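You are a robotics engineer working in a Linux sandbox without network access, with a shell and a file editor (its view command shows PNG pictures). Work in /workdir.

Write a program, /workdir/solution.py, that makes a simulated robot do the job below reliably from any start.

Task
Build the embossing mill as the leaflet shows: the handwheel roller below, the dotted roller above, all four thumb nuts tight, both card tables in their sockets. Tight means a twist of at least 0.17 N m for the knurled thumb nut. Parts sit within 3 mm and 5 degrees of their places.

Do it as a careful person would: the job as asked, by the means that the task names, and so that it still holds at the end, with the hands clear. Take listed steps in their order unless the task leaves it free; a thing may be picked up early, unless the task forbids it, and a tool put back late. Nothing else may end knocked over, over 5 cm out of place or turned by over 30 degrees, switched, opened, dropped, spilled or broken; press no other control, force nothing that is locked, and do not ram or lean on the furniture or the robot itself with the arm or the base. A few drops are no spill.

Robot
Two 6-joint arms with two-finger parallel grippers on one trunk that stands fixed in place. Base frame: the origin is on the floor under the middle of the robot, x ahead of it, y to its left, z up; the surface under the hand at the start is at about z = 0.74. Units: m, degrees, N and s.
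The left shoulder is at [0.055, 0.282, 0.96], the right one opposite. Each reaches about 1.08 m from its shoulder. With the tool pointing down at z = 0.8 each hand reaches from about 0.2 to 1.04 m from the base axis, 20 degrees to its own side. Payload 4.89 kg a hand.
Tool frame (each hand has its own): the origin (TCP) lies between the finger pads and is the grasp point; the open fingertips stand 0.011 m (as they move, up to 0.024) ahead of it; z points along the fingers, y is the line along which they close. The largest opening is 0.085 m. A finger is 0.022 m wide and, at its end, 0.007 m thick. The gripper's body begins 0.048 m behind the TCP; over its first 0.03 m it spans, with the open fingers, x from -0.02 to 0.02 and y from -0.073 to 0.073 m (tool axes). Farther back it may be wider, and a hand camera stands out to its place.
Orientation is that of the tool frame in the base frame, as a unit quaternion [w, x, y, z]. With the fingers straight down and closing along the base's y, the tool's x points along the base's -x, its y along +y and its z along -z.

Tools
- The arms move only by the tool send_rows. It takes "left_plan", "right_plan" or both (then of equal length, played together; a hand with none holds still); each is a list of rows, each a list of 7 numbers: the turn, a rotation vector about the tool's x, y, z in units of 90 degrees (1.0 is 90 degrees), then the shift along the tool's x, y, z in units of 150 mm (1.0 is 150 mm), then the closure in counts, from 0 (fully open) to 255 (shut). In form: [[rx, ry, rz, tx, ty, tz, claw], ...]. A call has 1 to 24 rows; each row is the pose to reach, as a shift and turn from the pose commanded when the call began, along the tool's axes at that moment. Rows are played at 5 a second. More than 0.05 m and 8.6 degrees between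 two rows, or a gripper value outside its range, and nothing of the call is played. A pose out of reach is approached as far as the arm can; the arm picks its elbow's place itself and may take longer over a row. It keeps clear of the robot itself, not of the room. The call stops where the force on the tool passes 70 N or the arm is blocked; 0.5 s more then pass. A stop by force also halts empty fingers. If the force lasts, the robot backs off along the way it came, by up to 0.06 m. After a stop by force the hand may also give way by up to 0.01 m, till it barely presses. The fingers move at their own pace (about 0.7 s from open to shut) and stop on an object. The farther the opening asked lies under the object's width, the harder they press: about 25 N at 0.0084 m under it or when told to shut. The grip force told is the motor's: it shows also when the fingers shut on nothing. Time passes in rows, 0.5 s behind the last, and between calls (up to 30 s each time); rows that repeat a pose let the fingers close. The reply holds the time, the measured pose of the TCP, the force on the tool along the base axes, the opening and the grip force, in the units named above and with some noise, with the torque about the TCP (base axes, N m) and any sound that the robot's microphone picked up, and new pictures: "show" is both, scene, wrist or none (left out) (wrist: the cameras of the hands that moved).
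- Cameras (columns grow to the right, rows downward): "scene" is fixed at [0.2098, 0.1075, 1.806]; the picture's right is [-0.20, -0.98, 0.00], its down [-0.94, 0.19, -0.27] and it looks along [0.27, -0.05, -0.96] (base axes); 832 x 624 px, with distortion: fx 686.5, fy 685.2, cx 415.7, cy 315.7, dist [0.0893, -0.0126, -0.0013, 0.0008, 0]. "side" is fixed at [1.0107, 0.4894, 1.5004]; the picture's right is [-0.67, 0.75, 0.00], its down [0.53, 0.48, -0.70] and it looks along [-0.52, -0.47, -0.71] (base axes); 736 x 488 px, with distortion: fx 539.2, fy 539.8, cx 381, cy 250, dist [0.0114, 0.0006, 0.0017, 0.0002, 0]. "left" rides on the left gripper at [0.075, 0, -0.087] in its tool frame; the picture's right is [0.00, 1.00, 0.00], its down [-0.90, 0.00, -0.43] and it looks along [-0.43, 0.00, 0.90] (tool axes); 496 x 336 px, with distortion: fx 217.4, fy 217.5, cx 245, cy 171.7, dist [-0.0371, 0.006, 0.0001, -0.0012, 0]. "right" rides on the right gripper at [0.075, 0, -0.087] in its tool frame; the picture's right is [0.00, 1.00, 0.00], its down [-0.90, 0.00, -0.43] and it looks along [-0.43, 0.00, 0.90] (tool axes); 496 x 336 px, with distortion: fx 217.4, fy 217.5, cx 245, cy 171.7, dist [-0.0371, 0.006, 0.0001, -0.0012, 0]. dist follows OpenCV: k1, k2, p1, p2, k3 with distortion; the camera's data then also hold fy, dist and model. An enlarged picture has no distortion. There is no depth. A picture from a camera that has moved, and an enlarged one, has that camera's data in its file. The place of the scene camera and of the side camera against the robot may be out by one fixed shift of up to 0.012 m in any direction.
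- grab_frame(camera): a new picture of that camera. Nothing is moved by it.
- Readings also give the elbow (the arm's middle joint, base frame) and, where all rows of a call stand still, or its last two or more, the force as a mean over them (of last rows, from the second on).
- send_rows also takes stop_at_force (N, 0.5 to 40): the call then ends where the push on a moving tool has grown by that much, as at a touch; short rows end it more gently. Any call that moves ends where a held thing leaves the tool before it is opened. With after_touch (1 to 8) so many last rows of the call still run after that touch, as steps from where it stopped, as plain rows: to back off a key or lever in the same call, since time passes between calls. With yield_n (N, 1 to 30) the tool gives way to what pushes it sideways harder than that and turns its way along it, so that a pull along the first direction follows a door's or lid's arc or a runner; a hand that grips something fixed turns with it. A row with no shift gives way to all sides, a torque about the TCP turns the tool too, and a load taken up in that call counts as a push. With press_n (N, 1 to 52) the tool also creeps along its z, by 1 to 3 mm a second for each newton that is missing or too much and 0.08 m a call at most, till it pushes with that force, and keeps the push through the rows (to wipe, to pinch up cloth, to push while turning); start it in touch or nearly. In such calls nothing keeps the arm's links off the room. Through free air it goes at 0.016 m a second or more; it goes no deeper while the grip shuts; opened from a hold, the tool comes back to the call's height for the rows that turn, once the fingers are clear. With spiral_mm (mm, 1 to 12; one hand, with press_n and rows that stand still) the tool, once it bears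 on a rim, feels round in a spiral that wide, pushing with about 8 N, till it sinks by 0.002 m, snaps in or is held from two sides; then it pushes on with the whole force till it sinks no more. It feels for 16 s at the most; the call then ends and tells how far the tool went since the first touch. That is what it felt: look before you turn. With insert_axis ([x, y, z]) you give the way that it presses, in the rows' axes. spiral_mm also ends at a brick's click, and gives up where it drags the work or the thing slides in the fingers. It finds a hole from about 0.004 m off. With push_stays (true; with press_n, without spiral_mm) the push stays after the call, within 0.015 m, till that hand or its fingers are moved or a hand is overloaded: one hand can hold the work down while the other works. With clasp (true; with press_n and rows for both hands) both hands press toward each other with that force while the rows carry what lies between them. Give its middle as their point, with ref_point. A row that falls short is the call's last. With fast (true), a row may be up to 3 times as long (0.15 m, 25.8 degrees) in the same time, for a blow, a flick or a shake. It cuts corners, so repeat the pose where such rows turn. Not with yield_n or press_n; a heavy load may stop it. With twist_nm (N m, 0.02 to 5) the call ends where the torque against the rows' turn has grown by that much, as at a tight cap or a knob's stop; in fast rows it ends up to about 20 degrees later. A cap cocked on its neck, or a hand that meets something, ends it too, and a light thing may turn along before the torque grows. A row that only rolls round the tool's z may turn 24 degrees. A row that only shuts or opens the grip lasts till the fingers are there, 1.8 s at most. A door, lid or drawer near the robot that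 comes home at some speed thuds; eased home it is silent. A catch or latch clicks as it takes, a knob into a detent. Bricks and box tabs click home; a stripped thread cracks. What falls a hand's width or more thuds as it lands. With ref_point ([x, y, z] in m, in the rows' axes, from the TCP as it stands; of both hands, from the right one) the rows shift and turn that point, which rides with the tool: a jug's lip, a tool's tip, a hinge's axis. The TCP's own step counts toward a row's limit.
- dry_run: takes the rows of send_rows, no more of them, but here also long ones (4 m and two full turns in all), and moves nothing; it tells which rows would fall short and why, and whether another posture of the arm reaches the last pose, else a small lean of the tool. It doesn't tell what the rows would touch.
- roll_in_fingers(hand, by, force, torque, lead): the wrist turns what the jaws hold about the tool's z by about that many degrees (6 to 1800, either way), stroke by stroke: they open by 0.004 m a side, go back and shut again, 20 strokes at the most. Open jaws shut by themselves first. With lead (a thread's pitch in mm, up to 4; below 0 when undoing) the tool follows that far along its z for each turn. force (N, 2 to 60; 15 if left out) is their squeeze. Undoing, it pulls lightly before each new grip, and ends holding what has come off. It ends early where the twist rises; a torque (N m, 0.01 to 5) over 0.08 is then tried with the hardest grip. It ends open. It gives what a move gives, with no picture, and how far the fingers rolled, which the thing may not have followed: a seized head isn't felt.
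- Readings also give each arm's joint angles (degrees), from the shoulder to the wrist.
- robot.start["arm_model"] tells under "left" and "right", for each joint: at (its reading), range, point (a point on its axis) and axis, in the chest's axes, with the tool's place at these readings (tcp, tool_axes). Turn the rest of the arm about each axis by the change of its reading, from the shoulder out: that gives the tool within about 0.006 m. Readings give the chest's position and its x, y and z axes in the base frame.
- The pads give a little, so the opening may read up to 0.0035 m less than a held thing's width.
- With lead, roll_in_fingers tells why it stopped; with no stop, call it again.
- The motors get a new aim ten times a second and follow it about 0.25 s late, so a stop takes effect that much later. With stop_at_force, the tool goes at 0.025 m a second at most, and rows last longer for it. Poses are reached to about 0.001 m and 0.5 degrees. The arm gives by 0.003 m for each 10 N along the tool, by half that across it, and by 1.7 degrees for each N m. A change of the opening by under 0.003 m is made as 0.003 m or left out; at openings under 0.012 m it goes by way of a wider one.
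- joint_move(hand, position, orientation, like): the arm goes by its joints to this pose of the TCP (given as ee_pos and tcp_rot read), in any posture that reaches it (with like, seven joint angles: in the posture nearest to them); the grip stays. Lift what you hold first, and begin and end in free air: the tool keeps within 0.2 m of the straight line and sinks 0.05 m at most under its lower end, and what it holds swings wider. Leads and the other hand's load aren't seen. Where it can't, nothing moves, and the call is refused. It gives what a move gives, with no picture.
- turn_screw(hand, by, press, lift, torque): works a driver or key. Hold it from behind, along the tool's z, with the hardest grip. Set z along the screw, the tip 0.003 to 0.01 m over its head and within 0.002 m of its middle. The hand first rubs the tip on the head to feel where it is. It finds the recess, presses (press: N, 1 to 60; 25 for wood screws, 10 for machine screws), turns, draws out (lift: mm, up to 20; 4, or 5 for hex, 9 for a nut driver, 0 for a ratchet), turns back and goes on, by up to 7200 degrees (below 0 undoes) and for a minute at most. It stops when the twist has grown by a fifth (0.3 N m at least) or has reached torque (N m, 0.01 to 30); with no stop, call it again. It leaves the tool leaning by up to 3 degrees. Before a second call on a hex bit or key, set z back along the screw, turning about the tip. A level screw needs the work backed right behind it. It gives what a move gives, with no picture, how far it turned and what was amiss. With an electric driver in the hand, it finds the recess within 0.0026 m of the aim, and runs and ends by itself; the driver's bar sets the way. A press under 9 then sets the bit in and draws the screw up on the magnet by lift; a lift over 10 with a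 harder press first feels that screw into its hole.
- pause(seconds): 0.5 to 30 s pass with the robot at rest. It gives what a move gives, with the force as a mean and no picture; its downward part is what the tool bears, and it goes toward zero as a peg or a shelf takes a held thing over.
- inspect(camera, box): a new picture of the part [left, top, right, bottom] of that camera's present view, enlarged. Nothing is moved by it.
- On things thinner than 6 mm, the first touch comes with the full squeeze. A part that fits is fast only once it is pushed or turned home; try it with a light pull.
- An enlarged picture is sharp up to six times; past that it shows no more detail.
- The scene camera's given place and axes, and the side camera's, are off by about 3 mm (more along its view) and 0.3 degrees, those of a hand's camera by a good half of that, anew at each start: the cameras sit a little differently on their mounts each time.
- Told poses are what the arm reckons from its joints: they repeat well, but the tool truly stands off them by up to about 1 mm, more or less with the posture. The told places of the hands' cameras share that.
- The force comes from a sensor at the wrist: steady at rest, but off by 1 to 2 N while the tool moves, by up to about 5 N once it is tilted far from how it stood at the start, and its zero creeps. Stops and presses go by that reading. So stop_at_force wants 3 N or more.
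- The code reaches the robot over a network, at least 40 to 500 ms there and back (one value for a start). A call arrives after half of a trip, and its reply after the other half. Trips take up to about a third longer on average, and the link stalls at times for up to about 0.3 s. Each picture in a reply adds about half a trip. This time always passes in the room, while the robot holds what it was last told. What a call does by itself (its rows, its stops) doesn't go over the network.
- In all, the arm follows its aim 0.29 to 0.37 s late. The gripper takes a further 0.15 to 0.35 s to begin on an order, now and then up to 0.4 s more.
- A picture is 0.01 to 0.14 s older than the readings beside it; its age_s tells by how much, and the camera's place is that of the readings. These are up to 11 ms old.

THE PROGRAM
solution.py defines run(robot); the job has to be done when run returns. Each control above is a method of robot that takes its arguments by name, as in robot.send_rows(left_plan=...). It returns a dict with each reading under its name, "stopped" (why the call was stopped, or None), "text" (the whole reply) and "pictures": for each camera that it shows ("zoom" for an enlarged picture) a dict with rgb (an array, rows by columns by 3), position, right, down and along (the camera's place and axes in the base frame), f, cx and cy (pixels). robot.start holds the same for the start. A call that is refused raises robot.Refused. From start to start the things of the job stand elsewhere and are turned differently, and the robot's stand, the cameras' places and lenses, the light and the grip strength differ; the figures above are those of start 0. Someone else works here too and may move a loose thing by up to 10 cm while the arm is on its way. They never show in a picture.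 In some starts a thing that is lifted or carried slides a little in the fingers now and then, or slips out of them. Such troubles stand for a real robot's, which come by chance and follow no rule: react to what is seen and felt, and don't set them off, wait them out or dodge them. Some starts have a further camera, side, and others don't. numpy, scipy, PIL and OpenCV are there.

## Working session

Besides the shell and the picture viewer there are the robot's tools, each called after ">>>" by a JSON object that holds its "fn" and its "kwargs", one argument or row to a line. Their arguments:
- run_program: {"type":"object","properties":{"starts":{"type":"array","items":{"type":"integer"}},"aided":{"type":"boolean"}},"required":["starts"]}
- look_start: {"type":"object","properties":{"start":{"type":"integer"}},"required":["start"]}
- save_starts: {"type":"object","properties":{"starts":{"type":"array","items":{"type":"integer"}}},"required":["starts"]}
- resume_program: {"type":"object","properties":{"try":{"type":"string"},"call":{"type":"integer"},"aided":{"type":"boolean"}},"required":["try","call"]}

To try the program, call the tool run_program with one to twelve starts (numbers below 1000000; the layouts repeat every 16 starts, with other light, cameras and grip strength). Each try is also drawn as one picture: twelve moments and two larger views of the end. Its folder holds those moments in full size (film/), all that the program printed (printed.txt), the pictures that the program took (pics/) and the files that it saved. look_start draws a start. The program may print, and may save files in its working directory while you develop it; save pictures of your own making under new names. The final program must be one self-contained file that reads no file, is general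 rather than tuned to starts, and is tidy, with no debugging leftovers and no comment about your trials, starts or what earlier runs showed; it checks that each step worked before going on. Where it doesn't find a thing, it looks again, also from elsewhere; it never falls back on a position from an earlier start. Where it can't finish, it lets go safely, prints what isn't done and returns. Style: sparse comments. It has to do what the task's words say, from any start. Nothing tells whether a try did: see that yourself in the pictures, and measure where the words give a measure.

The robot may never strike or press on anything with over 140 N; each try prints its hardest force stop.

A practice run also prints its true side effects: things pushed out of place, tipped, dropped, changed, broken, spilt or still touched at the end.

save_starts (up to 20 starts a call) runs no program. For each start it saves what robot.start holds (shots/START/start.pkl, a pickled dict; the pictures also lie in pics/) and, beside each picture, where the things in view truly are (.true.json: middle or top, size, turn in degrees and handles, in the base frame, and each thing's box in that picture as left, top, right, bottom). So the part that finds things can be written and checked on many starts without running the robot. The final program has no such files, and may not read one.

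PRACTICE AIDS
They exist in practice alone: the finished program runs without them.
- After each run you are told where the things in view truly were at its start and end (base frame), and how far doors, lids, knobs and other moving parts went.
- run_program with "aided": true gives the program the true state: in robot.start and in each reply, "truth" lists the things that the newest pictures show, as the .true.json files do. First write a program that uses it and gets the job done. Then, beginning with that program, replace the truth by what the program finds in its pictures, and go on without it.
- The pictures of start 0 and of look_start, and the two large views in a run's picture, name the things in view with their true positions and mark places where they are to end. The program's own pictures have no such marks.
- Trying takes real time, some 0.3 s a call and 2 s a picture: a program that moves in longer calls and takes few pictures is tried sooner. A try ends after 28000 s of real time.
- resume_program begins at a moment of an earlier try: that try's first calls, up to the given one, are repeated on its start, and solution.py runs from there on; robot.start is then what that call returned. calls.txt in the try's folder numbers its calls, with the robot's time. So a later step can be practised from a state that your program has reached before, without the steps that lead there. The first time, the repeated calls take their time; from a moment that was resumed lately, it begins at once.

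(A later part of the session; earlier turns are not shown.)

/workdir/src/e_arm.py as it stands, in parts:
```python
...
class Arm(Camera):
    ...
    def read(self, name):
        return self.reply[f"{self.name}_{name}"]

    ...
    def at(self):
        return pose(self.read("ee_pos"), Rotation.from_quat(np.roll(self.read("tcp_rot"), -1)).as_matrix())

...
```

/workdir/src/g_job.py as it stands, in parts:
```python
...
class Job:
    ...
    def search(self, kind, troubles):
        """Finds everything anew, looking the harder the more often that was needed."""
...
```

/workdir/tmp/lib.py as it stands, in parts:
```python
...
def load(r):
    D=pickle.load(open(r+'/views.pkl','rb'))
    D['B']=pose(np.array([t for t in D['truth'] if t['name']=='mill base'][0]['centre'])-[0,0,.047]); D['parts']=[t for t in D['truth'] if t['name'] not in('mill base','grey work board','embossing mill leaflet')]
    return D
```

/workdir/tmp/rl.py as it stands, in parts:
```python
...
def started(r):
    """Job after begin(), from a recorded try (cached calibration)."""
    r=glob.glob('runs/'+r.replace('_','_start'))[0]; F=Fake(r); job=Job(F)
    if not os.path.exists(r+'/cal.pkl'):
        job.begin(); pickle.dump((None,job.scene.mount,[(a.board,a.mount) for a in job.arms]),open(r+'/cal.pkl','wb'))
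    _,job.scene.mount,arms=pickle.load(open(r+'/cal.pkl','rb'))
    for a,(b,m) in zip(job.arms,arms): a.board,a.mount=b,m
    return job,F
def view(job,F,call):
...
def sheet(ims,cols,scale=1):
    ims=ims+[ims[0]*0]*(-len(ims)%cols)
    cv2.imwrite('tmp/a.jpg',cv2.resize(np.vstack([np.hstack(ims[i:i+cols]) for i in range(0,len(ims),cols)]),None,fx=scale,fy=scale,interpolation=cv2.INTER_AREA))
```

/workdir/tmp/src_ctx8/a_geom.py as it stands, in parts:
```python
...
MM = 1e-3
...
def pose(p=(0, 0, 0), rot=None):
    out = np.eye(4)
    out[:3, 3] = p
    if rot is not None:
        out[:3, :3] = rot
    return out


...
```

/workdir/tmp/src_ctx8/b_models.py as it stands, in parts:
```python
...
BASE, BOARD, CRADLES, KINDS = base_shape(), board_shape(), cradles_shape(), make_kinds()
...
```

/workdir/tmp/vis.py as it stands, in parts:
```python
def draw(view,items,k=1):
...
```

```bash
cd /workdir && ls runs/030_start411/pics | grep png | awk -F_ '$1+0>60 && $1+0<130' | tr '\n' ' '; cat tmp/dev.py
```

```text
061_zoom.png 062_zoom.png 063_zoom.png 064_zoom.png 069_zoom.png 070_zoom.png 071_zoom.png 072_zoom.png 075_zoom.png 076_zoom.png 077_zoom.png 078_zoom.png 083_zoom.png 085_zoom.png 090_zoom.png 097_zoom.png 098_zoom.png 100_zoom.png 101_zoom.png 110_zoom.png 115_zoom.png 117_zoom.png 122_zoom.png 129_zoom.png 

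# ================================================================ DEV
import pickle, sys, time, traceback
np.set_printoptions(precision=1, suppress=True, linewidth=220)
DEV = dict(log=None, job=None, rec=None, depth=0)


def log(*a):
    rec = DEV['rec']
    print(f"{len(rec.calls):4d} {rec.clock:6.0f} " + ' ' * DEV['depth'], *a, file=DEV['log'], flush=True)


def show(t):
    job = DEV['job']
    base = job.arm.board if job.arm.board is not None else np.eye(4)
    t = inv(base) @ t
    return f"{t[:3, 3] * 1000} z{t[:3, 2] * 57.3} h{heading(t[:3, 1]):.1f}"


def brief(v):
    if isinstance(v, Part): return f"<{v.kind.name} {show(v.at)} s{v.score:.2f}>"
    if isinstance(v, Plan): return f"<cost {v.cost:.0f} w{v.grasp.width * 1000:.0f}/{(v.opening or 0) * 1000:.0f} at{v.grasp.at[:3, 3] * 1000} tilt{tilt(v.goal @ v.grasp.at):.0f} goal {show(v.goal)}>"
    if isinstance(v, (Kind, Arm)): return v.name
    if isinstance(v, np.ndarray) and v.shape == (4, 4): return show(v) if v[2, 3] > 0.5 else f"{v[:3, 3] * 1000}"
    if isinstance(v, (float, np.floating)): return f"{v:.4f}"
    if isinstance(v, (bool, int, str, np.bool_)) or v is None: return str(v)
    return '.'


class Rec:
    def __init__(self, robot):
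        self.r, self.start, self.Refused, self.calls, self.clock = robot, robot.start, robot.Refused, [], 0

    def __getattr__(self, name):
        def call(**kw):
            try:
                o = getattr(self.r, name)(**kw)
            except self.Refused as e:
                self.calls.append((name, kw, str(e)))
                log('REFUSED', name, str(e)[:300])
                raise
            slim = dict(o)
            slim['pictures'] = {k: {a: b for a, b in p.items() if a != 'rgb'} for k, p in o.get('pictures', {}).items()}
            self.calls.append((name, kw, slim))
            self.clock = o.get('clock', self.clock)
            if name == 'dry_run':
                if 'fall short' in o['text']: log('- dry', o['text'][:130])
            elif name not in ('inspect', 'grab_frame'):
                h = kw.get('hand') or ('left' if 'left_plan' in kw else 'right' if 'right_plan' in kw else DEV['job'].arm.name)
                at = pose(o[h + '_ee_pos'], Rotation.from_quat(np.roll(o[h + '_tcp_rot'], -1)).as_matrix())
                opts = {k: v for k, v in kw.items() if not k.endswith('plan') and k not in ('hand', 'insert_axis')}
                extra = [l for l in o['text'].split('\n') if not l.startswith(('clock', 'left_', 'right_', 'chest ', 'left joints', 'right joints')) and l != o['stopped']]
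                log('-', name[:4], h[0], len(kw.get(h + '_plan', [])), opts or '', show(at), f"w{o[h + '_width'] * 1000:.1f} g{o[h + '_finger_force']:.0f}",
                    np.array(o[h + '_force']), (o['stopped'] or '')[:90], *[l[:250] for l in extra])
            return o
        return call


def traced(owner, name):
    f = getattr(owner, name)

    def g(self, *a, **kw):
        log(name, *map(brief, a))
        DEV['depth'] += 1
        t0 = time.process_time()
        try:
            out = f(self, *a, **kw)
        except Trouble as e:
            log('TROUBLE', name, e)
            raise
        except Exception:
            traceback.print_exc(file=DEV['log'])
            raise
        finally:
            DEV['depth'] -= 1
        if out is not None or name == 'plan':
            log('=', name, brief(out), f"cpu {time.process_time() - t0:.1f}")
        if name == 'survey':
            for p in self.loose: log('   ', brief(p))
        if name == 'begin':
            for arm in self.arms: log('   base', arm.board[:3, 3] * 1000, round(heading(arm.board[:3, 0]), 2), 'mount', arm.mount[:3, 3] * 1000)
        if name == 'aim':
            log('   drift', self.drift[:2, 3] * 1000, round(heading(self.drift[:3, 0]), 2), DEV.get('sup'))
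        if name == 'feel_load':
            log('   held', self.arm.load.held[:3, 3] * 1000, np.degrees(Rotation.from_matrix(self.arm.load.held[:3, :3]).as_rotvec()))
        return out
    setattr(owner, name, g)


for _n in [n for n in vars(Job) if n in ('begin survey examine pick feel_load aim lower insert lay_down seen_in_place tighten fit_one '
                                          'clear_hand search search_mill move_aside set_down_free').split()]:
    traced(Job, _n)
traced(Room, 'plan')
_refit, _init, _run, _print = refit, Job.__init__, run, print


def refit(views, kind, at, *a, **kw):
    out, who = _refit(views, kind, at, *a, **kw), sys._getframe(1).f_code.co_name
    if who == '<genexpr>' or who == '<listcomp>': who = sys._getframe(2).f_code.co_name
    if who not in ('identify', 'fitted', 'gather', 'examine', 'rated'):
        log('  fit', who, f"s{out.score:.2f} d{(out.at[:3, 3] - at[:3, 3]) * 1000} a{angle(at, out.at):.1f}")
    return out


def _job_init(self, robot):
    _init(self, robot)
    DEV['job'] = self


Job.__init__ = _job_init


def run(robot):
    DEV['log'], DEV['rec'] = DEV['log'] or open('log.txt', 'w'), Rec(robot)
    try:
        _run(DEV['rec'])
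    except (Exception, Abort):
        traceback.print_exc(file=DEV['log'])
        print(traceback.format_exc()[-500:])
    finally:
        DEV['log'].flush()
        if DEV['log'] is not sys.stdout:
            pickle.dump(dict(start=robot.start, calls=DEV['rec'].calls), open('rec.pkl', 'wb'))
        print('clock', DEV['rec'].clock, 'calls', len(DEV['rec'].calls))


class Abort(BaseException):
    pass


_search, _sight, _identify = Job.search, Job.sight_base, identify


def _limited(self, *a):
    DEV['n'] = DEV.get('n', 0) + 1
    if DEV['n'] > LIMIT:
        raise Abort('too many troubles')
    return _search(self, *a)


def _sighted(self, views, covers):
    base = _sight(self, views, covers)
    DEV['sup'] = np.round(support(views, BASE, base, self.site.covers()[1:] + covers), 2).tolist()
    return base


def identify(*a):
    out = _identify(*a)
    log('  identified', brief(out))
    return out


Job.search, Job.sight_base = _limited, _sighted
LIMIT = 10
```

```bash
cd /workdir && cat > tmp/t58.py <<'E'
import glob,re,sys
slot=sys.argv[1]
for f in sorted(glob.glob('runs/02[0-8]*/log.txt')):
    L=open(f).read().split('\n'); on=False; out=[]
    for l in L:
        if ' insert [' in l:
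            on = slot in l; 
            if on: out=[]
        elif on:
            m=re.search(r'held \[([^\]]*)\]',l)
            if m: out.append('h%.1f'%float(m.group(1).split()[2]))
            m=re.search(r"\{'(stop_at_force|press_n).*\} \[([^\]]*)\]",l)
            if m: out.append(m.group(1)[0]+'%.1f'%float(m.group(2).split()[2]))
            m=re.search(r'= lower (\w+)',l)
            if m: out.append(m.group(1))
            if 'TROUBLE' in l or 'seen_in_place' in l or 'tighten' in l:
                print(f[5:17],' '.join(out), l[l.find('TROUBLE'):][:60] if 'TROUBLE' in l else ''); on=False
E
python3 tmp/t58.py "0. 64." | head -70
```

```text
020_start225 h15.4 h14.9 s81.9 p79.6 True 
020_start227 h15.3 h14.6 s80.6 True 
020_start229 h16.1 h15.2 s82.6 p79.5 True 
020_start231 h15.3 h13.9 s80.2 True 
020_start233 h15.7 h14.7 s81.0 p79.1 True 
020_start235 h14.9 h14.3 s79.6 True 
020_start236 h15.2 h13.3 s79.1 True 
020_start239 h15.6 h14.5 s81.3 p79.7 True 
021_start240 h14.8 h13.8 s80.1 True 
021_start242 h16.1 h15.4 s80.3 True 
021_start243 h16.0 h15.1 s82.1 p79.1 True 
021_start244 h15.4 h14.9 s81.0 True 
021_start245 h15.4 h14.9 s80.5 True 
021_start246 h12.7 h13.2 s80.3 p79.8 True 
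021_start247 h16.0 h14.6 s80.0 True 
022_start241 h15.8 h15.5 s81.2 True 
022_start248 h15.8 h15.7 s81.7 True 
022_start250 h17.1 h15.6 s80.7 True 
022_start251 h14.8 h14.1 s79.8 True 
022_start253 h16.4 h12.0 s78.9 p78.6 True 
022_start254 h15.6 h14.2 s80.3 True 
022_start255 h16.5 h15.8 s81.3 True 
023_start252 h14.9 h14.4 s80.2 True 
023_start256 h15.7 h11.5 s79.0 p79.3 False h11.7 h11.9 s79.2 p79.0 False h11.4 h10.8 s79.1 p78.1 False TROUBLE insert the dotted roller doesn't go into its place
023_start256 h15.6 h11.0 s77.7 p78.0 False h10.4 h10.4 s77.5 p76.9 True 
023_start258 h15.9 h12.2 s79.0 p79.0 True 
023_start260 h15.6 h13.9 s79.3 True 
023_start262 h15.4 h15.8 s81.4 True 
023_start264 h15.9 h14.0 s80.3 p79.1 True 
023_start266 h16.8 h15.4 s80.6 True 
023_start270 h15.8 h14.5 s80.9 p80.9 True 
028_start266 h16.9 h15.9 s81.5 True 
028_start309 h17.0 h15.9 s80.6 True 
028_start311 h15.1 h14.8 s81.0 p78.7 True 
028_start329 h15.8 h15.1 s79.9 True 
028_start348 h12.1 h11.8 s79.9 p79.9 False h12.9 h13.2 s80.3 p79.8 True 
028_start362  TROUBLE insert stopped in row 4 (left hand): the held thing 
028_start362 h16.7 h14.9 s80.7 True 
028_start364 h16.3 h15.4 s81.2 True 
028_start371 h16.0 h15.4 s80.8 True 
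```

```bash
cd /workdir && python3 tmp/t58.py "0. 38." | head -60; awk '$1>=220 && $1<=225' runs/023_start256/log.txt | cut -c1-200; cat src/c_fit.py
```

```text
020_start225 h15.8 h13.3 s61.0 p58.8 p53.9 p53.8 True 
020_start227 h16.1 h16.8 s55.4 True 
020_start229 h14.8 h15.2 s55.3 p53.8 True 
020_start231 h16.7 h17.0 s60.0 p54.8 True 
020_start233 h16.5 h15.5 s55.6 p53.8 True 
020_start235 h16.3 h15.3 s54.8 True 
020_start236 h16.0 h15.9 s54.0 True 
020_start239 h16.6 h13.2 s59.0 p54.5 p53.4 True 
021_start240 h16.1 h16.8 s56.6 True 
021_start242 h16.0 h15.9 s56.6 p54.8 True 
021_start243 h17.5 h17.7 s55.6 True 
021_start244 h15.4 h12.1 s65.2 p53.7 p53.6 False h12.5 TROUBLE insert the handwheel roller has slid in the fingers
021_start244 h15.6 h14.2 s55.9 p53.7 True 
021_start245 h16.0 h15.2 s53.1 True 
021_start246 h15.4 h15.8 s54.5 True 
021_start247 h17.6 h15.0 s61.0 p54.8 True 
022_start241 h13.9 h13.4 s56.2 p52.7 True 
022_start248 h16.1 h15.3 s54.6 True 
022_start250 h14.9 h14.4 s55.5 p53.4 True 
022_start251 h16.9 h16.7 s56.2 True 
022_start252 h16.4 h15.7 s54.9 True 
022_start253 h14.6 h13.7 s60.7 p53.9 True 
022_start254 h16.9 h15.6 s58.4 p53.8 True 
022_start255 h15.0 h12.9 s59.0 p51.6 True 
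023_start252 h16.7 h15.8 s55.5 True 
023_start256 h16.0 h14.7 s54.4 True 
023_start258 h16.4 h16.3 s55.7 True 
023_start260 h15.4 h14.2 s54.5 p54.3 True 
023_start262 h14.9 h15.0 s55.1 p53.5 True 
023_start264 h9.7 h10.9 s55.5 p52.9 p52.9 False h11.4 h11.3 s63.5 p52.7 p52.8 False h11.3 h11.9 s59.1 p52.4 p52.4 True 
023_start266 h15.0 h14.3 s52.7 True 
023_start270 h15.1 h14.6 s55.4 p53.4 True 
028_start266 h15.8 h15.3 s55.8 p54.1 True 
028_start309 h16.8 h16.0 s57.3 p53.2 True 
028_start311 h17.3 h18.3 s63.6 p54.5 True 
028_start329 h16.5 h16.1 s53.8 True 
028_start348 h16.9 h16.5 s57.3 p55.0 True 
028_start362 h15.8 h15.4 s53.5 True 
028_start364 h14.9 h14.5 s55.1 p53.0 True 
028_start371 h15.8 h15.5 s55.4 True 
 220    394    - send l 6  [ -0.9   0.5 134.5] z[ -0.    0.2 -57.3] h-179.5 w25.5 g32 [-0.2  0.5 -3.5] 
 220    394    aim [ 0.  0. 64.]
 220    394     feel_load
 221    394        fit feel_load s0.60 d[-0.9 -0.6 -0.2] a2.9
 221    394        fit feel_load s0.60 d[-0.8 -0.3  2.1] a1.1
 221    394        fit feel_load s0.57 d[-1.  -0.5  2.5] a1.8
 221    394        fit feel_load s0.60 d[-0.9 -0.4  1.9] a1.3
 221    394     = feel_load . cpu 0.2
 221    394        held [ 0.7  0.1 15.7] [ 125.7 -125.9   -3.2]
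 222    394    = aim [ 0.1 -0.3 79.8] z[  0.    2.9 -57.2] h179.9 cpu 0.3
 222    394       drift [-0.  -0.2] 0.01 [0.59, 251.53]
 223    396    - send l 5  [ 0.4 -0.  98.5] z[  0.2   2.8 -57.2] h179.6 w25.5 g32 [ 0.1  0.3 -2.8] 
 223    396    aim [ 0.  0. 64.]
 223    396     feel_load
 224    396        fit feel_load s0.68 d[0. 0. 1.] a0.4
 224    396        fit feel_load s0.75 d[-0.   0.2  4.2] a2.9
 224    396        fit feel_load s0.75 d[-0.1  0.2  4.2] a3.0
 224    396        fit feel_load s0.75 d[-0.1  0.2  4.2] a3.0
 224    396     = feel_load . cpu 0.2
 224    396        held [ 0.3  0.2 11.5] [-127.2  127.3   -0.1]
 225    396    = aim [ 0.3 -0.  75.9] z[  0.   -0.1 -57.3] h179.9 cpu 0.3
 225    396       drift [ 0.2 -0.3] -0.02 [0.59, 268.95]


# ---------------------------------------------------------------- fitting shapes to pictures

class View:
    """An undistorted picture with its camera's pose, and what stands in front of the parts."""

    def __init__(self, picture, mount=np.eye(4)):
        u, _, vt = np.linalg.svd(np.array([picture[k] for k in ("right", "down", "along")], float).T)
        self.told = pose(picture["position"], u @ vt)
        self.pose = self.told @ mount
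        self.f, self.centre = float(picture["f"]), np.array([picture["cx"], picture["cy"]]) - 0.5
        self.rgb = np.asarray(picture["rgb"])
        self.size = np.array(self.rgb.shape[1::-1])
        self.log = cv2.GaussianBlur(np.log(self.rgb + np.float32(25)), (0, 0), 0.7)
        self.covers, self.tints = [], np.zeros((8, 8, 3))

    @property
    def eye(self):
        return self.pose[:3, 3]

    def project(self, points):
        c = apply(inv(self.pose), points)
        return self.centre + self.f * c[..., :2] / np.maximum(c[..., 2:], 1e-3)

    def holds(self, pixels, margin=2):
        return ((pixels > margin) & (pixels < self.size - 1 - margin)).all(-1)

    def sample(self, pixels):
        """The logarithms of the colours at these places."""
        flat = pixels.reshape(len(pixels), -1, 2).astype(np.float32)
        out = cv2.remap(self.log, flat, None, cv2.INTER_LINEAR, borderMode=cv2.BORDER_REPLICATE)
        return out.reshape(pixels.shape[:-1] + (3,))


class Outline:
    """The edges of a posed shape that one view shows."""

    def __init__(self, view, shape, at, covers=(), clip=True):
        eye = apply(inv(at), view.eye)
        points, tangents, weights = shape.outline(eye)
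        keep = ~shape.hides(eye, points, -0.25 * MM)
        points, tangents, weights = apply(at, points[keep]), tangents[keep] @ at[:3, :3].T, weights[keep]
        pixels = view.project(points)
        along = view.project(points + tangents * 0.1 * MM) - pixels
        depth = (points - view.eye) @ view.pose[:3, 2]
        length = np.linalg.norm(along, axis=1) * depth / (view.f * 0.1 * MM)
        weights = weights * np.minimum(length, 1)
        keep = (depth > 0.02) & (length > 0.25) & (view.holds(pixels) | (not clip))
        for other, where, grow in list(covers) + view.covers:
            back = inv(where)
            keep &= ~other.hides(apply(back, view.eye), apply(back, points), grow)
        self.points, self.pixels, self.depth, self.weights = points[keep], pixels[keep], depth[keep], weights[keep]
        self.along, self.count = unit(along[keep]), keep.sum()
        self.normals = np.c_[-self.along[:, 1], self.along[:, 0]]


class Edges(Outline):
    """An outline with the contrast across each of its points."""

    def __init__(self, view, shape, at, reach, covers=()):
        super().__init__(view, shape, at, covers)
        if not self.count:
            return
        self.scale = view.f / np.median(self.depth)
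        slope = ((self.pixels - view.centre) * self.normals).sum(1) / view.f
        self.pull = (np.c_[self.normals, -slope] * (view.f / self.depth)[:, None]) @ view.pose[:3, :3].T
        self.jacobian = np.c_[self.pull, np.cross(self.points - at[:3, 3], self.pull)]
        self.reach = int(np.clip(reach * self.scale, 4, 120))
        across = np.arange(-self.reach - 1, self.reach + 2)
        taps = np.linspace(-1, 1, 5) * np.clip(0.8 * MM * self.scale, 1.5, 4)
        grid = (self.pixels[:, None, None] + across[None, :, None, None] * self.normals[:, None, None]
                + taps[None, None, :, None] * self.along[:, None, None])
        strip = view.sample(grid).mean(2)
        self.step = np.linalg.norm(strip[:, 2:] - strip[:, :-2], axis=2)
        beside = ndimage.grey_opening(self.step, size=(1, 9), mode="nearest")
        sharp = np.maximum(self.step - beside - 0.008, 0)
        self.peaks = (self.step >= ndimage.maximum_filter1d(self.step, 3, axis=1)) * sharp / (sharp + 0.05)
        self.peaks[:, [0, -1]] = 0

    def response(self, slack):
        """For each edge point and offset in pixels, how well a contrast within slack supports it."""
        width = max(slack * self.scale, 0.9)
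        offsets = np.arange(-int(2 * width) - 1, int(2 * width) + 2)
        log = ndimage.grey_dilation(np.log(self.peaks + 1e-4), structure=-0.5 * (offsets[None] / width) ** 2,
                                    mode="constant", cval=-9)
        return np.exp(log)

    def matches(self, slack):
        """The offset in pixels of the likeliest contrast near each point, and its strength."""
        width = max(slack * self.scale, 1.0)
        value = self.peaks * np.exp(-0.5 * (np.arange(-self.reach, self.reach + 1) / width) ** 2)
        k = np.clip(value.argmax(1), 1, 2 * self.reach - 1)
        rows = np.arange(self.count)
        a, b, c = (self.step[rows, k + d] for d in (-1, 0, 1))
        return k - self.reach + np.clip(0.5 * (a - c) / np.minimum(a - 2 * b + c, -1e-6), -0.5, 0.5), value[rows, k]


def seen_edges(views, shape, at, reach, covers):
    return [e for e in (Edges(v, shape, at, reach, covers) for v in views) if e.count > 3]


def freedom(shift, degrees, axes=np.eye(3)):
    """Columns that span the motions a fit may make, each as long as the motion that is expected."""
    basis = np.diag(np.r_[np.broadcast_to(shift, 3) * MM, np.radians(np.broadcast_to(degrees, 3))])
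    return np.kron(np.eye(2), axes) @ basis[:, basis.any(0)]


def search(views, shape, at, basis, covers=(), rounds=(1.0, 0.45, 0.2), tries=700):
    """Random search for the pose whose edges meet the most contrast."""
    for spread in rounds:
        span = spread * np.linalg.norm((np.abs(basis[:3]) + shape.size * np.abs(basis[3:])), axis=1).max()
        edges = seen_edges(views, shape, at, 2.5 * span, covers)
        if not edges:
            break
        mean, root = np.zeros(basis.shape[1]), spread * np.eye(basis.shape[1])
        for slack in (0.25, 0.18, 0.12, 0.08):
            draws = mean + np.vstack([np.zeros(len(mean)), RNG.standard_normal((tries, len(mean))) @ root.T])
            scores = 0
            for e in edges:
                table = (e.response(slack * span) * e.weights[:, None]).astype(np.float32)
                index = np.clip(np.rint(draws @ (e.jacobian @ basis).T).astype(int) + e.reach, 0, 2 * e.reach)
                scores = scores + table.ravel()[index + np.arange(e.count) * table.shape[1]].sum(1)
            best = draws[np.argsort(-scores)[:tries // 25]]
            mean = best[:3].mean(0)
            scatter = (best - mean).T @ (best - mean) / len(best)
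            root = np.linalg.cholesky(scatter + (0.04 * spread) ** 2 * np.eye(len(mean)))
        at = nudged(at, basis @ best[0])
    return at


def polish(views, shape, at, basis, covers=(), slacks=(0.8, 0.6, 0.4, 0.3, 0.2, 0.2)):
    """Least squares on the nearest contrasts."""
    moved = np.zeros(basis.shape[1])
    for slack in slacks:
        normal, pull = np.eye(len(moved)), -moved
        for e in seen_edges(views, shape, at, 3 * slack * MM, covers):
            offset, strength = e.matches(slack * MM)
            jacobian, weight = e.jacobian @ basis, strength * e.weights
            normal += jacobian.T @ (jacobian * weight[:, None])
            pull = pull + jacobian.T @ (offset * weight)
        step = np.linalg.solve(normal, pull)
        moved += step
        at = nudged(at, basis @ step)
    return at


def support(views, shape, at, covers=(), slack=0.3):
    """Mean contrast on the visible edges, and how much edge is in view."""
    edges = [Edges(v, shape, at, 3 * slack * MM, covers) for v in views]
    seen = sum(e.weights.sum() for e in edges)
    found = sum(e.matches(slack * MM)[1] @ e.weights for e in edges if e.count)
    return found / max(seen, 1.0), seen


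def calibrate(views, shape, at):
    """The shape's pose and the error of the hand camera's mount that agree with all views."""
    mount, moved = inv(views[0].told) @ views[0].pose, np.zeros(12)
    basis = block_diag(freedom(5, (0.05, 0.05, 1)), freedom((1.5, 1.5, 2.5), 0.15))
    own = [polish([v], shape, search([v], shape, at, freedom(3, 0.5)), freedom(2, 1)) for v in views]
    fits = []
    for view, fit in zip(views, own):
        e = Edges(view, shape, fit, MM)
        weight = e.matches(0.2 * MM)[1] * e.weights
        spread = np.linalg.inv(e.jacobian.T @ (e.jacobian * weight[:, None]) + 1e4 * np.eye(6))
        fits.append((inv(view.pose) @ fit, np.linalg.inv(spread + np.diag(np.r_[[0.3 * MM] * 3, [1e-3] * 3] ** 2))))
    for _ in range(4):
        normal, pull = np.eye(12), -moved
        for view, (seen, trust) in zip(views, fits):
            camera = view.told @ mount
            fit, rot = camera @ seen, camera[:3, :3]
            lever = np.cross(rot.T, fit[:3, 3] - camera[:3, 3]).T
            jacobian = np.c_[np.eye(6), -np.block([[rot, lever], [np.zeros((3, 3)), rot]])] @ basis
            normal += jacobian.T @ trust @ jacobian
            pull = pull + jacobian.T @ trust @ np.r_[fit[:3, 3] - at[:3, 3], rotvec(at, fit)]
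        step = np.linalg.solve(normal, pull)
        moved += step
        at, mount = nudged(at, (basis @ step)[:6]), mount @ nudged(np.eye(4), (basis @ step)[6:])
    for view in views:
        view.pose = view.told @ mount
    return at, mount
```

```bash
cd /workdir && cat tmp/replay.py tmp/rl.py tmp/vis.py; cat tmp/t43.py
```

```text
"""Fake robot that replays a recorded try."""
import pickle,glob,cv2,numpy as np
class Done(BaseException): pass
class Fake:
    class Refused(Exception): pass
    def __init__(s,r,upto=10**9):
        D=pickle.load(open(r+'/rec.pkl','rb')); s.start,s.calls,s.i,s.r,s.upto=D['start'],D['calls'],0,r,upto
        files=sorted((f for f in glob.glob(r+'/pics/*.png') if '/000_' not in f),key=lambda f:int(f.split('/')[-1].split('_')[0]))
        keys=[(i,k) for i,(n,kw,o) in enumerate(s.calls) if isinstance(o,dict) for k in sorted(o['pictures'])]
        s.files=dict(zip(keys,files))
    def file(s,call): return [f for (i,k),f in s.files.items() if i==call-1][0]
    def reply(s,i):
        name,kw,o=s.calls[i]; o=dict(o)
        o['pictures']={k:dict(p,rgb=cv2.imread(s.files[i,k])[...,::-1].copy()) for k,p in o['pictures'].items()}
        return o
    def __getattr__(s,name):
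        def call(**kw):
            if s.i>=min(len(s.calls),s.upto) or s.calls[s.i][0]!=name: raise Done(s.i)
            s.i+=1
            if isinstance(s.calls[s.i-1][2],str): raise s.Refused(s.calls[s.i-1][2])
            return s.reply(s.i-1)
        return call
exec(open('tmp/lib.py').read())
exec(open('src/g_job.py').read())
exec(open('tmp/replay.py').read())
import re
def started(r):
    """Job after begin(), from a recorded try (cached calibration)."""
    r=glob.glob('runs/'+r.replace('_','_start'))[0]; F=Fake(r); job=Job(F)
    if not os.path.exists(r+'/cal.pkl'):
        job.begin(); pickle.dump((None,job.scene.mount,[(a.board,a.mount) for a in job.arms]),open(r+'/cal.pkl','wb'))
    _,job.scene.mount,arms=pickle.load(open(r+'/cal.pkl','rb'))
    for a,(b,m) in zip(job.arms,arms): a.board,a.mount=b,m
    return job,F
def view(job,F,call):
    n,kw,o=F.calls[call-1]; cam=job.scene if kw['camera']=='scene' else job.arms[HANDS.index(kw['camera'])]
    v=View(F.reply(call-1)['pictures']['zoom'],cam.mount)
    if cam is not job.scene:
        job.arm=cam
        cam.reply=[c[2] for c in F.calls[:call] if c[0] not in('inspect','dry_run') and isinstance(c[2],dict)][-1]
        v.covers=[(gripper_shape(cam.read('width')),cam.at,MM)]
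        note_tints(v,cam.board,cam.tint); cam.tint=v.tints.mean((0,1))
    return v
def surveys(F):
    s=[i+1 for i,c in enumerate(F.calls) if c[0]=='inspect' and c[1]['camera']=='scene']
    return [c for c in s if all(c+k in s for k in range(8)) and c+8 not in s]
def examines(r,name):
    job,F=started(r)
    for l in open(F.r+'/log.txt'):
        m=re.match(r' *(\d+) +\d+ +examine <(%s) \[([^\]]*)\]'%name,l)
        if not m: continue
        c=int(m.group(1)); cs=[i+1 for i in range(c,min(c+6,len(F.calls))) if F.calls[i][0]=='inspect' and F.calls[i][1]['camera']!='scene'][:2]
        if len(cs)==2:
            vs=[view(job,F,i) for i in cs]
            yield c,vs,job.arm.board,np.array(m.group(3).split(),float)
def sheet(ims,cols,scale=1):
    ims=ims+[ims[0]*0]*(-len(ims)%cols)
    cv2.imwrite('tmp/a.jpg',cv2.resize(np.vstack([np.hstack(ims[i:i+cols]) for i in range(0,len(ims),cols)]),None,fx=scale,fy=scale,interpolation=cv2.INTER_AREA))
def draw(view,items,k=1):
    im=cv2.resize(view.rgb[...,::-1],None,fx=k,fy=k,interpolation=cv2.INTER_CUBIC)
    for it in items:
        shape,at=it[:2]
        e=Edges(view,shape,at,1*MM,it[2] if len(it)>2 else ())
        if not e.count: continue
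        st=e.matches(0.3*MM)[1]
        for p,s in zip(e.pixels,st):
            cv2.circle(im,(int(round((p[0]+.5)*k-.5)),int(round((p[1]+.5)*k-.5))),1,(0,255,0) if s>0.3 else (255,0,255),-1)
    return im
"""planning only, on made-up layouts: t43.py FROM TO"""
import sys,pickle,time
exec(''.join(open(f).read() for f in sorted(__import__('glob').glob('src/[a-g]_*.py'))))
class R:
    class Refused(Exception): pass
    start=pickle.load(open('shots/0/start.pkl','rb'))
def made(seed):
    g=np.random.default_rng(seed); base=pose((g.choice([.432,.482,.532,.582,.632,.682,.732],p=[.04,.25,.2,.27,.08,.12,.04]),g.choice([-.06,-.01,.04,.09],p=[.04,.12,.76,.08]),.749)); site=Site(base); parts=[]
    def put(kind,rot,xs,ys):
        for _ in range(3000):
            r=turn(EZ,g.uniform(0,360) if kind.axis!=1 else g.choice([0,180])+g.normal(0,15))@rot
            at=pose(base[:3,3]+(g.uniform(*xs),g.uniform(*ys),.05),r); sk=apply(at,kind.skin); low=sk[:,2]<sk[:,2].min()+.008
            h=site.over_ground(sk); at[2,3]-=h.min(); sk=apply(at,kind.skin)
            if at[0,3]<.23 or np.ptp(h[low]-sk[low,2])>.012: continue
            if np.ptp(h[low]-sk[low,2])>.001:
                fits=[]
                for a in range(0,360,15):
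                  for t in (6,10,14,20):
                    c=pose(at[:3,3],turn(turn(EZ,a)@EX,t)@r); c[2,3]-=site.over_ground(apply(c,kind.skin)).min(); fits.append(c)
                at=min(fits+[at],key=lambda c:c[2,3]); sk=apply(at,kind.skin)
            flat=lambda s,a:cdist(sk[::2,:2],apply(a,s.skin)[::2,:2]).min()
            if abs(at[1,3]-base[1,3])<.09 and abs(at[0,3]-base[0,3])<.07: continue
            if min([flat(s,a) for s,a in site.solids]+[flat(p.kind.shape,p.at) for p in parts])>GAP:
                return parts.append(Part(kind,kind.squared(at),.6))
        raise SystemExit('no room')
    I=np.eye(3); parts.append(Part(KINDS[3],base@pose((-.145,.115,.026)),.6))
    if g.random()<.65: parts.append(Part(KINDS[1],base@pose((-.145,-.115,.026)),.6))
    else: put(KINDS[1],I,(-.22,-.1),(-.25,.25))
    for s in (1,-1):
        put(TABLE,I if g.random()<.92 else TABLE.rests[g.integers(1,len(TABLE.rests))],(-.2,.12),(s*.18,s*.42)[::s])
        for k in (KINDS[0],KINDS[2],KINDS[4]): put(k,I if g.random()<.88 else k.rests[g.integers(1,len(k.rests))],(-.26,.12),(0,s*.42)[::s])
    for s in (1,-1,1,-1): put(NUT,I if g.random()<.93 else NUT.rests[g.integers(1,4)],(-.25,.12),(0,s*.4)[::s])
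    return base,parts
GAP=float(__import__("os").environ.get("GAP",.012))
Arm.could=lambda self,*w:True
class Sim(Job):
    def note(self,t): self.notes.append(t)
    def travel(self,t): pass
    def park(self): pass
    def feel_load(self): pass
    def clear_hand(self): pass
    def search(self,kind,troubles): self.doubts=[]; self.note('T')
    def finish(self,kind,slot): self.built.append((kind,slot))
    def insert(self,goal): self.arm.load=None
    def examine(self,rough):
        return rough if self.look(rough.at[:3,3],(.04,.04,0)) else self.note('nolook') 
    def pick(self,part,plan):
        self.arm.load=Load(part.kind,inv(plan.grasp.at),plan.grasp.width); self.loose=[p for p in self.loose if p is not part]
    def lay_down(self,goal,above=0):
        k=self.arm.load.kind; self.note('lay:'+k.name[:5]); self.arm.load=None
        up=goal[2,:3]; self.loose.append(Part(k,k.squared(shifted(goal,-4*MM*EZ)),1.0))
Arm.tiles=lambda self,*a:[1]
if __name__=='__main__':
  _p=print
  for seed in range(int(sys.argv[1]),int(sys.argv[2])):
    base,parts=made(seed); job=Sim(R); job.notes=[]; job.loose=list(parts); t0=time.time()
    for a in job.arms: a.board=base
    print=lambda *a:None
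    try:
        for k in KINDS: job.fit_all(k)
        end='ok'
    except Trouble as e:
        end='FAIL '+str(e)+''.join(f" {(p.at[:3,3]-base[:3,3]).round(3)} up{p.at[2,:3].round(1)}" for p in job.loose if p.kind is k)
    _p(seed,base[:2,3],end,' '.join(f"{k}x{len(list(g))}".replace('x1','') if 1 else '' for k,g in itertools.groupby(job.notes))[:150],f"{time.time()-t0:.0f}s",flush=True)
```

```bash
cd /workdir && cat > tmp/t59.py <<'E'
exec(open('tmp/rl.py').read()); exec(open('tmp/vis.py').read())
job,F=started('023_256'); kind=KINDS[3]; ims=[]
for c in (221,224):
    v=view(job,F,c); arm=job.arm
    print(v.size,v.f)
    for z,rv in ((16.2,(127.28,-127.28,0)),(11.5,(127.28,-127.28,0))):
        held=pose(np.array((0.3,0.2,z))*MM,Rotation.from_rotvec(np.radians(rv)).as_matrix())
        ims.append(draw(v,[(kind.shape,arm.at@held)]))
h=min(i.shape[0] for i in ims); w=min(i.shape[1] for i in ims)
sheet([i[:h,:w] for i in ims],4)
E
python3 tmp/t59.py
```

```text
Traceback (most recent call last):
  File "/workdir/tmp/t59.py", line 4, in <module>
    v=view(job,F,c); arm=job.arm
  File "<string>", line 15, in view
  File "<string>", line 14, in reply
KeyError: (220, 'zoom')
```

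View /workdir/tmp/a.jpg

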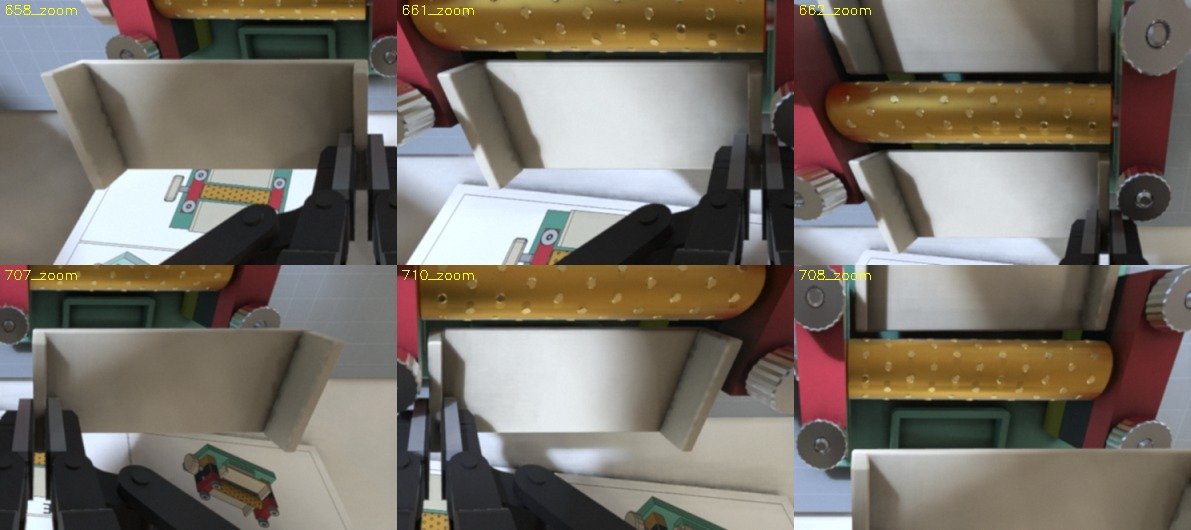

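```bash
cd /workdir && for d in runs/02[3-9]* runs/030*; do echo -n "$(basename $d):$(ls $d/pics 2>/dev/null| wc -l) "; done; echo; df -h . | tail -1; grep -n "insert \[ 0.  0. 64" -A60 runs/028_start348/log.txt | cut -c1-170 | grep -v "= feel\|feel_load$" | head -50; cat runs/030_start411/pics/117_zoom.json
```

```text
023_start252:0 023_start256:0 023_start258:0 023_start260:0 023_start262:0 023_start264:0 023_start266:0 023_start270:0 028_start266:316 028_start309:330 028_start311:434 028_start329:352 028_start348:330 028_start362:352 028_start364:536 028_start371:280 029_start400:356 029_start401:328 029_start402:320 029_start403:420 029_start404:312 029_start405:358 029_start406:316 029_start407:352 030_start408:526 030_start409:392 030_start410:316 030_start411:1814 030_start412:388 030_start413:552 030_start414:280 030_start415:280 
/dev/vda        252G  4.7G   77G   6% /
{"position": [0.3317, -0.3262, 0.9768], "right": [-0.0048, 1.0, -0.0025], "down": [0.7227, 0.0052, 0.6911], "along": [0.6911, 0.0016, -0.7227], "f": 598.3, "cx": 247.3, "cy": 348.9, "age_s": 0.025}
```

```bash
cd /workdir && grep -n "insert \[ *-\?0\. *-\?0\. *64" -A60 runs/028_start348/log.txt | cut -c1-170 | grep -v "= feel\|feel_load$" | head -44; ls runs/030_start411/pics | grep png | awk -F_ '$1+0>=129 && $1+0<280' | tr '\n' ' '
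```

```text
399: 241    491   insert [ 0. -0. 64.]
400- 242    493    - send l 4  [-145.3  113.9  136.1] z[  0.1   0.3 -57.3] h179.7 w25.9 g35 [ 0.4 -1.1 -4.2] 
401- 243    495    - send l 6  [  1.3  -1.  136.2] z[  0.4   0.1 -57.3] h-179.8 w25.9 g36 [-0.2 -0.3 -3.8] 
402- 243    495    aim [ 0. -0. 64.]
404- 244    495        fit feel_load s0.63 d[-0.3 -0.   1.7] a2.0
405- 244    495        fit feel_load s0.70 d[-0.6  0.1  4. ] a0.8
406- 244    495        fit feel_load s0.68 d[-0.5  0.1  3.9] a0.8
407- 244    495        fit feel_load s0.70 d[-0.6  0.1  4. ] a0.8
409- 244    495        held [-0.4  0.8 12.1] [ 126.3 -127.8   -0.4]
410- 245    495    = aim [ 0.8 -1.1 76.3] z[  0.    0.4 -57.3] h179.4 cpu 0.3
411- 245    495       drift [ 0.  -0.6] 0.09 [0.75, 254.24]
412- 246    498    - send l 6  [ 0.9 -0.7 94.8] z[ -0.2   0.2 -57.3] h179.7 w25.9 g35 [-0.1 -0.3 -3. ] 
413- 246    498    aim [ 0. -0. 64.]
415- 247    498        fit feel_load s0.72 d[ 0.1 -0.2  0.2] a0.4
416- 247    498        fit feel_load s0.73 d[ 0.2 -0.2 -1.1] a0.5
417- 247    498        fit feel_load s0.73 d[ 0.2 -0.2 -1.3] a0.7
418- 247    498        fit feel_load s0.73 d[ 0.2 -0.3 -1.4] a0.8
420- 247    498        held [-0.2  0.7 11.8] [ 126.7 -127.8   -0. ]
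421- 248    498    = aim [ 0.6 -1.  76.3] z[  0.    0.  -57.3] h179.6 cpu 0.3
422- 248    498       drift [-0.1 -0.7] 0.09 [0.67, 259.77]
423- 249    500    - send l 2  [ 0.8 -0.6 91.8] z[ -0.2   0.2 -57.3] h179.7 w25.9 g35 [-0.2 -0.1 -3.1] 
424- 249    500    lower [ 0.6 -1.  76.3] z[  0.    0.  -57.3] h179.6 3
425- 250    504     - send l 18 {'stop_at_force': 4} [ 0.2 -0.6 79.9] z[ -0.3   0.3 -57.3] h179.7 w25.9 g35 [ 0.9 -0.4 -3.1] stopped in row 17 (left hand): the force on t
426- 251    510     - send l 2 {'press_n': 10, 'spiral_mm': 3} [-0.2 -1.3 79.9] z[  0.6   0.  -57.3] h179.3 w25.9 g35 [ 0.  -0.1 -2.8] stopped in row 2 (left hand): it sa
427- 251    510    = lower False cpu 0.1
428- 252    512    - send l 5  [-0.7 -1.3 95.2] z[  0.8   0.  -57.3] h179.2 w25.9 g36 [-0.1 -0.6 -4.4] 
429- 252    512    aim [ 0. -0. 64.]
431- 253    512        fit feel_load s0.76 d[ 0.3  0.2 -1. ] a0.5
432- 253    512        fit feel_load s0.75 d[ 0.2  0.2 -1.5] a0.9
433- 253    512        fit feel_load s0.75 d[ 0.2  0.2 -1.6] a0.9
434- 253    512        fit feel_load s0.76 d[ 0.3  0.1 -1.6] a0.9
436- 253    512        held [-0.4  0.4 12.9] [ 126.3 -127.7   -0.6]
437- 254    512    = aim [ 0.4 -1.1 77.5] z[  0.    0.5 -57.3] h179.5 cpu 0.4
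438- 254    512       drift [-0.1 -0.5] 0.11 [0.7, 258.18]
439- 255    514    - send l 2  [ 0.6 -1.3 95.8] z[  0.1   0.6 -57.3] h179.7 w25.9 g35 [-0.2 -0.7 -4. ] 
440- 255    514    aim [ 0. -0. 64.]
442- 256    514        fit feel_load s0.74 d[ 0.1 -0.3 -0.4] a0.6
443- 256    514        fit feel_load s0.74 d[ 0.2 -0.2 -0.3] a0.3
444- 256    514        fit feel_load s0.73 d[ 0.2 -0.2 -0.5] a0.6
445- 256    514        fit feel_load s0.73 d[ 0.1 -0.2 -0.5] a0.5
447- 256    514        held [-0.1  0.3 13.2] [ 126.1 -127.3   -1.3]
448- 257    514    = aim [ 0.2 -1.1 77.8] z[  0.    1.2 -57.3] h179.6 cpu 0.3
449- 257    514       drift [-0.1 -0.7] 0.12 [0.65, 259.36]
450- 258    515    - send l 2  [ 0.  -1.2 93.8] z[  0.1   1.1 -57.3] h179.7 w25.9 g35 [ 0.  -0.1 -4.2] 
129_zoom.png 130_zoom.png 132_zoom.png 133_zoom.png 141_zoom.png 144_zoom.png 146_zoom.png 151_zoom.png 158_zoom.png 159_zoom.png 161_zoom.png 162_zoom.png 170_zoom.png 173_zoom.png 175_zoom.png 180_zoom.png 186_zoom.png 187_zoom.png 189_zoom.png 190_zoom.png 198_zoom.png 202_zoom.png 204_zoom.png 209_zoom.png 215_zoom.png 216_zoom.png 219_zoom.png 220_zoom.png 227_zoom.png 230_zoom.png 233_zoom.png 237_zoom.png 245_zoom.png 246_zoom.png 248_zoom.png 249_zoom.png 254_zoom.png 255_zoom.png 257_zoom.png 259_zoom.png 264_zoom.png 265_zoom.png 267_zoom.png 268_zoom.png 
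```

```bash
cd /workdir && cat > tmp/t59.py <<'E'
exec(open('tmp/rl.py').read()); exec(open('tmp/vis.py').read())
job,F=started('028_348'); kind=KINDS[3]; ims=[]
for c in (244,247):
    v=view(job,F,c); arm=job.arm
    print(v.size,v.f)
    for z,rv in ((16.0,(126.3,-127.8,0)),(12.0,(126.3,-127.8,0))):
        held=pose(np.array((-0.3,0.8,z))*MM,Rotation.from_rotvec(np.radians(rv)).as_matrix())
        ims.append(draw(v,[(kind.shape,arm.at@held)]))
h=min(i.shape[0] for i in ims); w=min(i.shape[1] for i in ims)
sheet([i[:h,:w] for i in ims],4,1.6)
E
python3 tmp/t59.py
```

```text
[496 331] 222.2
[496 331] 217.2
```

View /workdir/tmp/a.jpg

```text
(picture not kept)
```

```bash
cd /workdir && cat tmp/mont.py; python3 - <<'E'
import glob,json
fs=sorted(glob.glob('runs/030_start411/pics/*_zoom.json'),key=lambda f:int(f.split('/')[-1].split('_')[0]))
calls=[l.split() for l in open('runs/030_start411/calls.txt') if 'inspect' in l]
for c,f in list(zip(calls,fs)):
    if 205<int(c[0])<280: print(c[0],c[1],f.split('/')[-1],json.load(open(f))['position'])
E
```

```text
import sys,cv2,numpy as np
def mont(files,out,cols=3,scale=1.0,label=True,gain=1.0):
    ims=[]
    for f in files:
        im=cv2.imread(f) if isinstance(f,str) else f
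        if gain!=1: im=np.clip(im*gain,0,255).astype('uint8')
        if scale!=1: im=cv2.resize(im,None,fx=scale,fy=scale,interpolation=cv2.INTER_AREA if scale<1 else cv2.INTER_CUBIC)
        if label and isinstance(f,str): cv2.putText(im,f.split('/')[-1][:-4],(4,14),0,0.45,(0,255,255),1)
        ims.append(im)
    H=max(i.shape[0] for i in ims);W=max(i.shape[1] for i in ims)
    rows=(len(ims)+cols-1)//cols
    M=np.zeros((rows*H,min(cols,len(ims))*W,3),'uint8')
    for k,i in enumerate(ims): M[k//cols*H:k//cols*H+i.shape[0],k%cols*W:k%cols*W+i.shape[1]]=i
    cv2.imwrite(out,M,[cv2.IMWRITE_JPEG_QUALITY,92])
if __name__=='__main__':
    mont(sys.argv[4:],sys.argv[1],int(sys.argv[2]),float(sys.argv[3]))
206 388.1 233_zoom.json [0.2137, 0.1553, 0.993]
210 397.8 237_zoom.json [0.338, 0.0796, 0.9245]
217 412.1 245_zoom.json [0.4832, 0.1137, 0.9729]
218 412.5 246_zoom.json [0.4832, 0.1137, 0.9729]
220 414.5 248_zoom.json [0.482, 0.1161, 0.9339]
221 414.8 249_zoom.json [0.482, 0.1161, 0.9339]
226 430.3 254_zoom.json [0.4853, 0.1146, 0.9329]
227 430.7 255_zoom.json [0.4853, 0.1146, 0.9329]
229 432.1 257_zoom.json [0.4834, 0.1141, 0.9314]
230 432.5 259_zoom.json [0.4834, 0.1141, 0.9314]
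235 451.2 264_zoom.json [0.4789, 0.1134, 0.9318]
236 451.6 265_zoom.json [0.4789, 0.1134, 0.9318]
238 453.0 267_zoom.json [0.4817, 0.1151, 0.9312]
239 453.4 268_zoom.json [0.4816, 0.1151, 0.9313]
254 484.8 285_zoom.json [0.5042, 0.0382, 1.0572]
255 484.9 286_zoom.json [0.5042, 0.0382, 1.0571]
257 487.0 288_zoom.json [0.3488, 0.0399, 1.024]
258 487.2 289_zoom.json [0.3489, 0.0399, 1.024]
260 521.4 292_zoom.json [0.1871, -0.1555, 1.8378]
261 521.7 293_zoom.json [0.1871, -0.1555, 1.8378]
262 522.0 294_zoom.json [0.1871, -0.1555, 1.8378]
263 522.3 295_zoom.json [0.1871, -0.1555, 1.8378]
264 522.5 296_zoom.json [0.1871, -0.1555, 1.8378]
265 522.6 297_zoom.json [0.1871, -0.1555, 1.8378]
266 522.8 298_zoom.json [0.1871, -0.1555, 1.8378]
267 522.9 299_zoom.json [0.1871, -0.1555, 1.8378]
268 523.0 300_zoom.json [0.1871, -0.1555, 1.8378]
269 523.1 301_zoom.json [0.1871, -0.1555, 1.8378]
270 523.3 302_zoom.json [0.1871, -0.1555, 1.8378]
273 552.9 306_zoom.json [0.4769, 0.1437, 1.0117]
275 555.0 308_zoom.json [0.3296, 0.1451, 0.9787]
279 573.7 312_zoom.json [0.4762, 0.1442, 1.0104]
```

```bash
cd /workdir/runs/030_start411/pics && python3 ../../../tmp/mont.py /workdir/tmp/a.jpg 4 0.8 245_zoom.png 248_zoom.png 254_zoom.png 267_zoom.png 285_zoom.png 286_zoom.png 288_zoom.png 289_zoom.png 292_zoom.png 306_zoom.png 308_zoom.png
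```

```text
(no output)
```

View /workdir/tmp/a.jpg

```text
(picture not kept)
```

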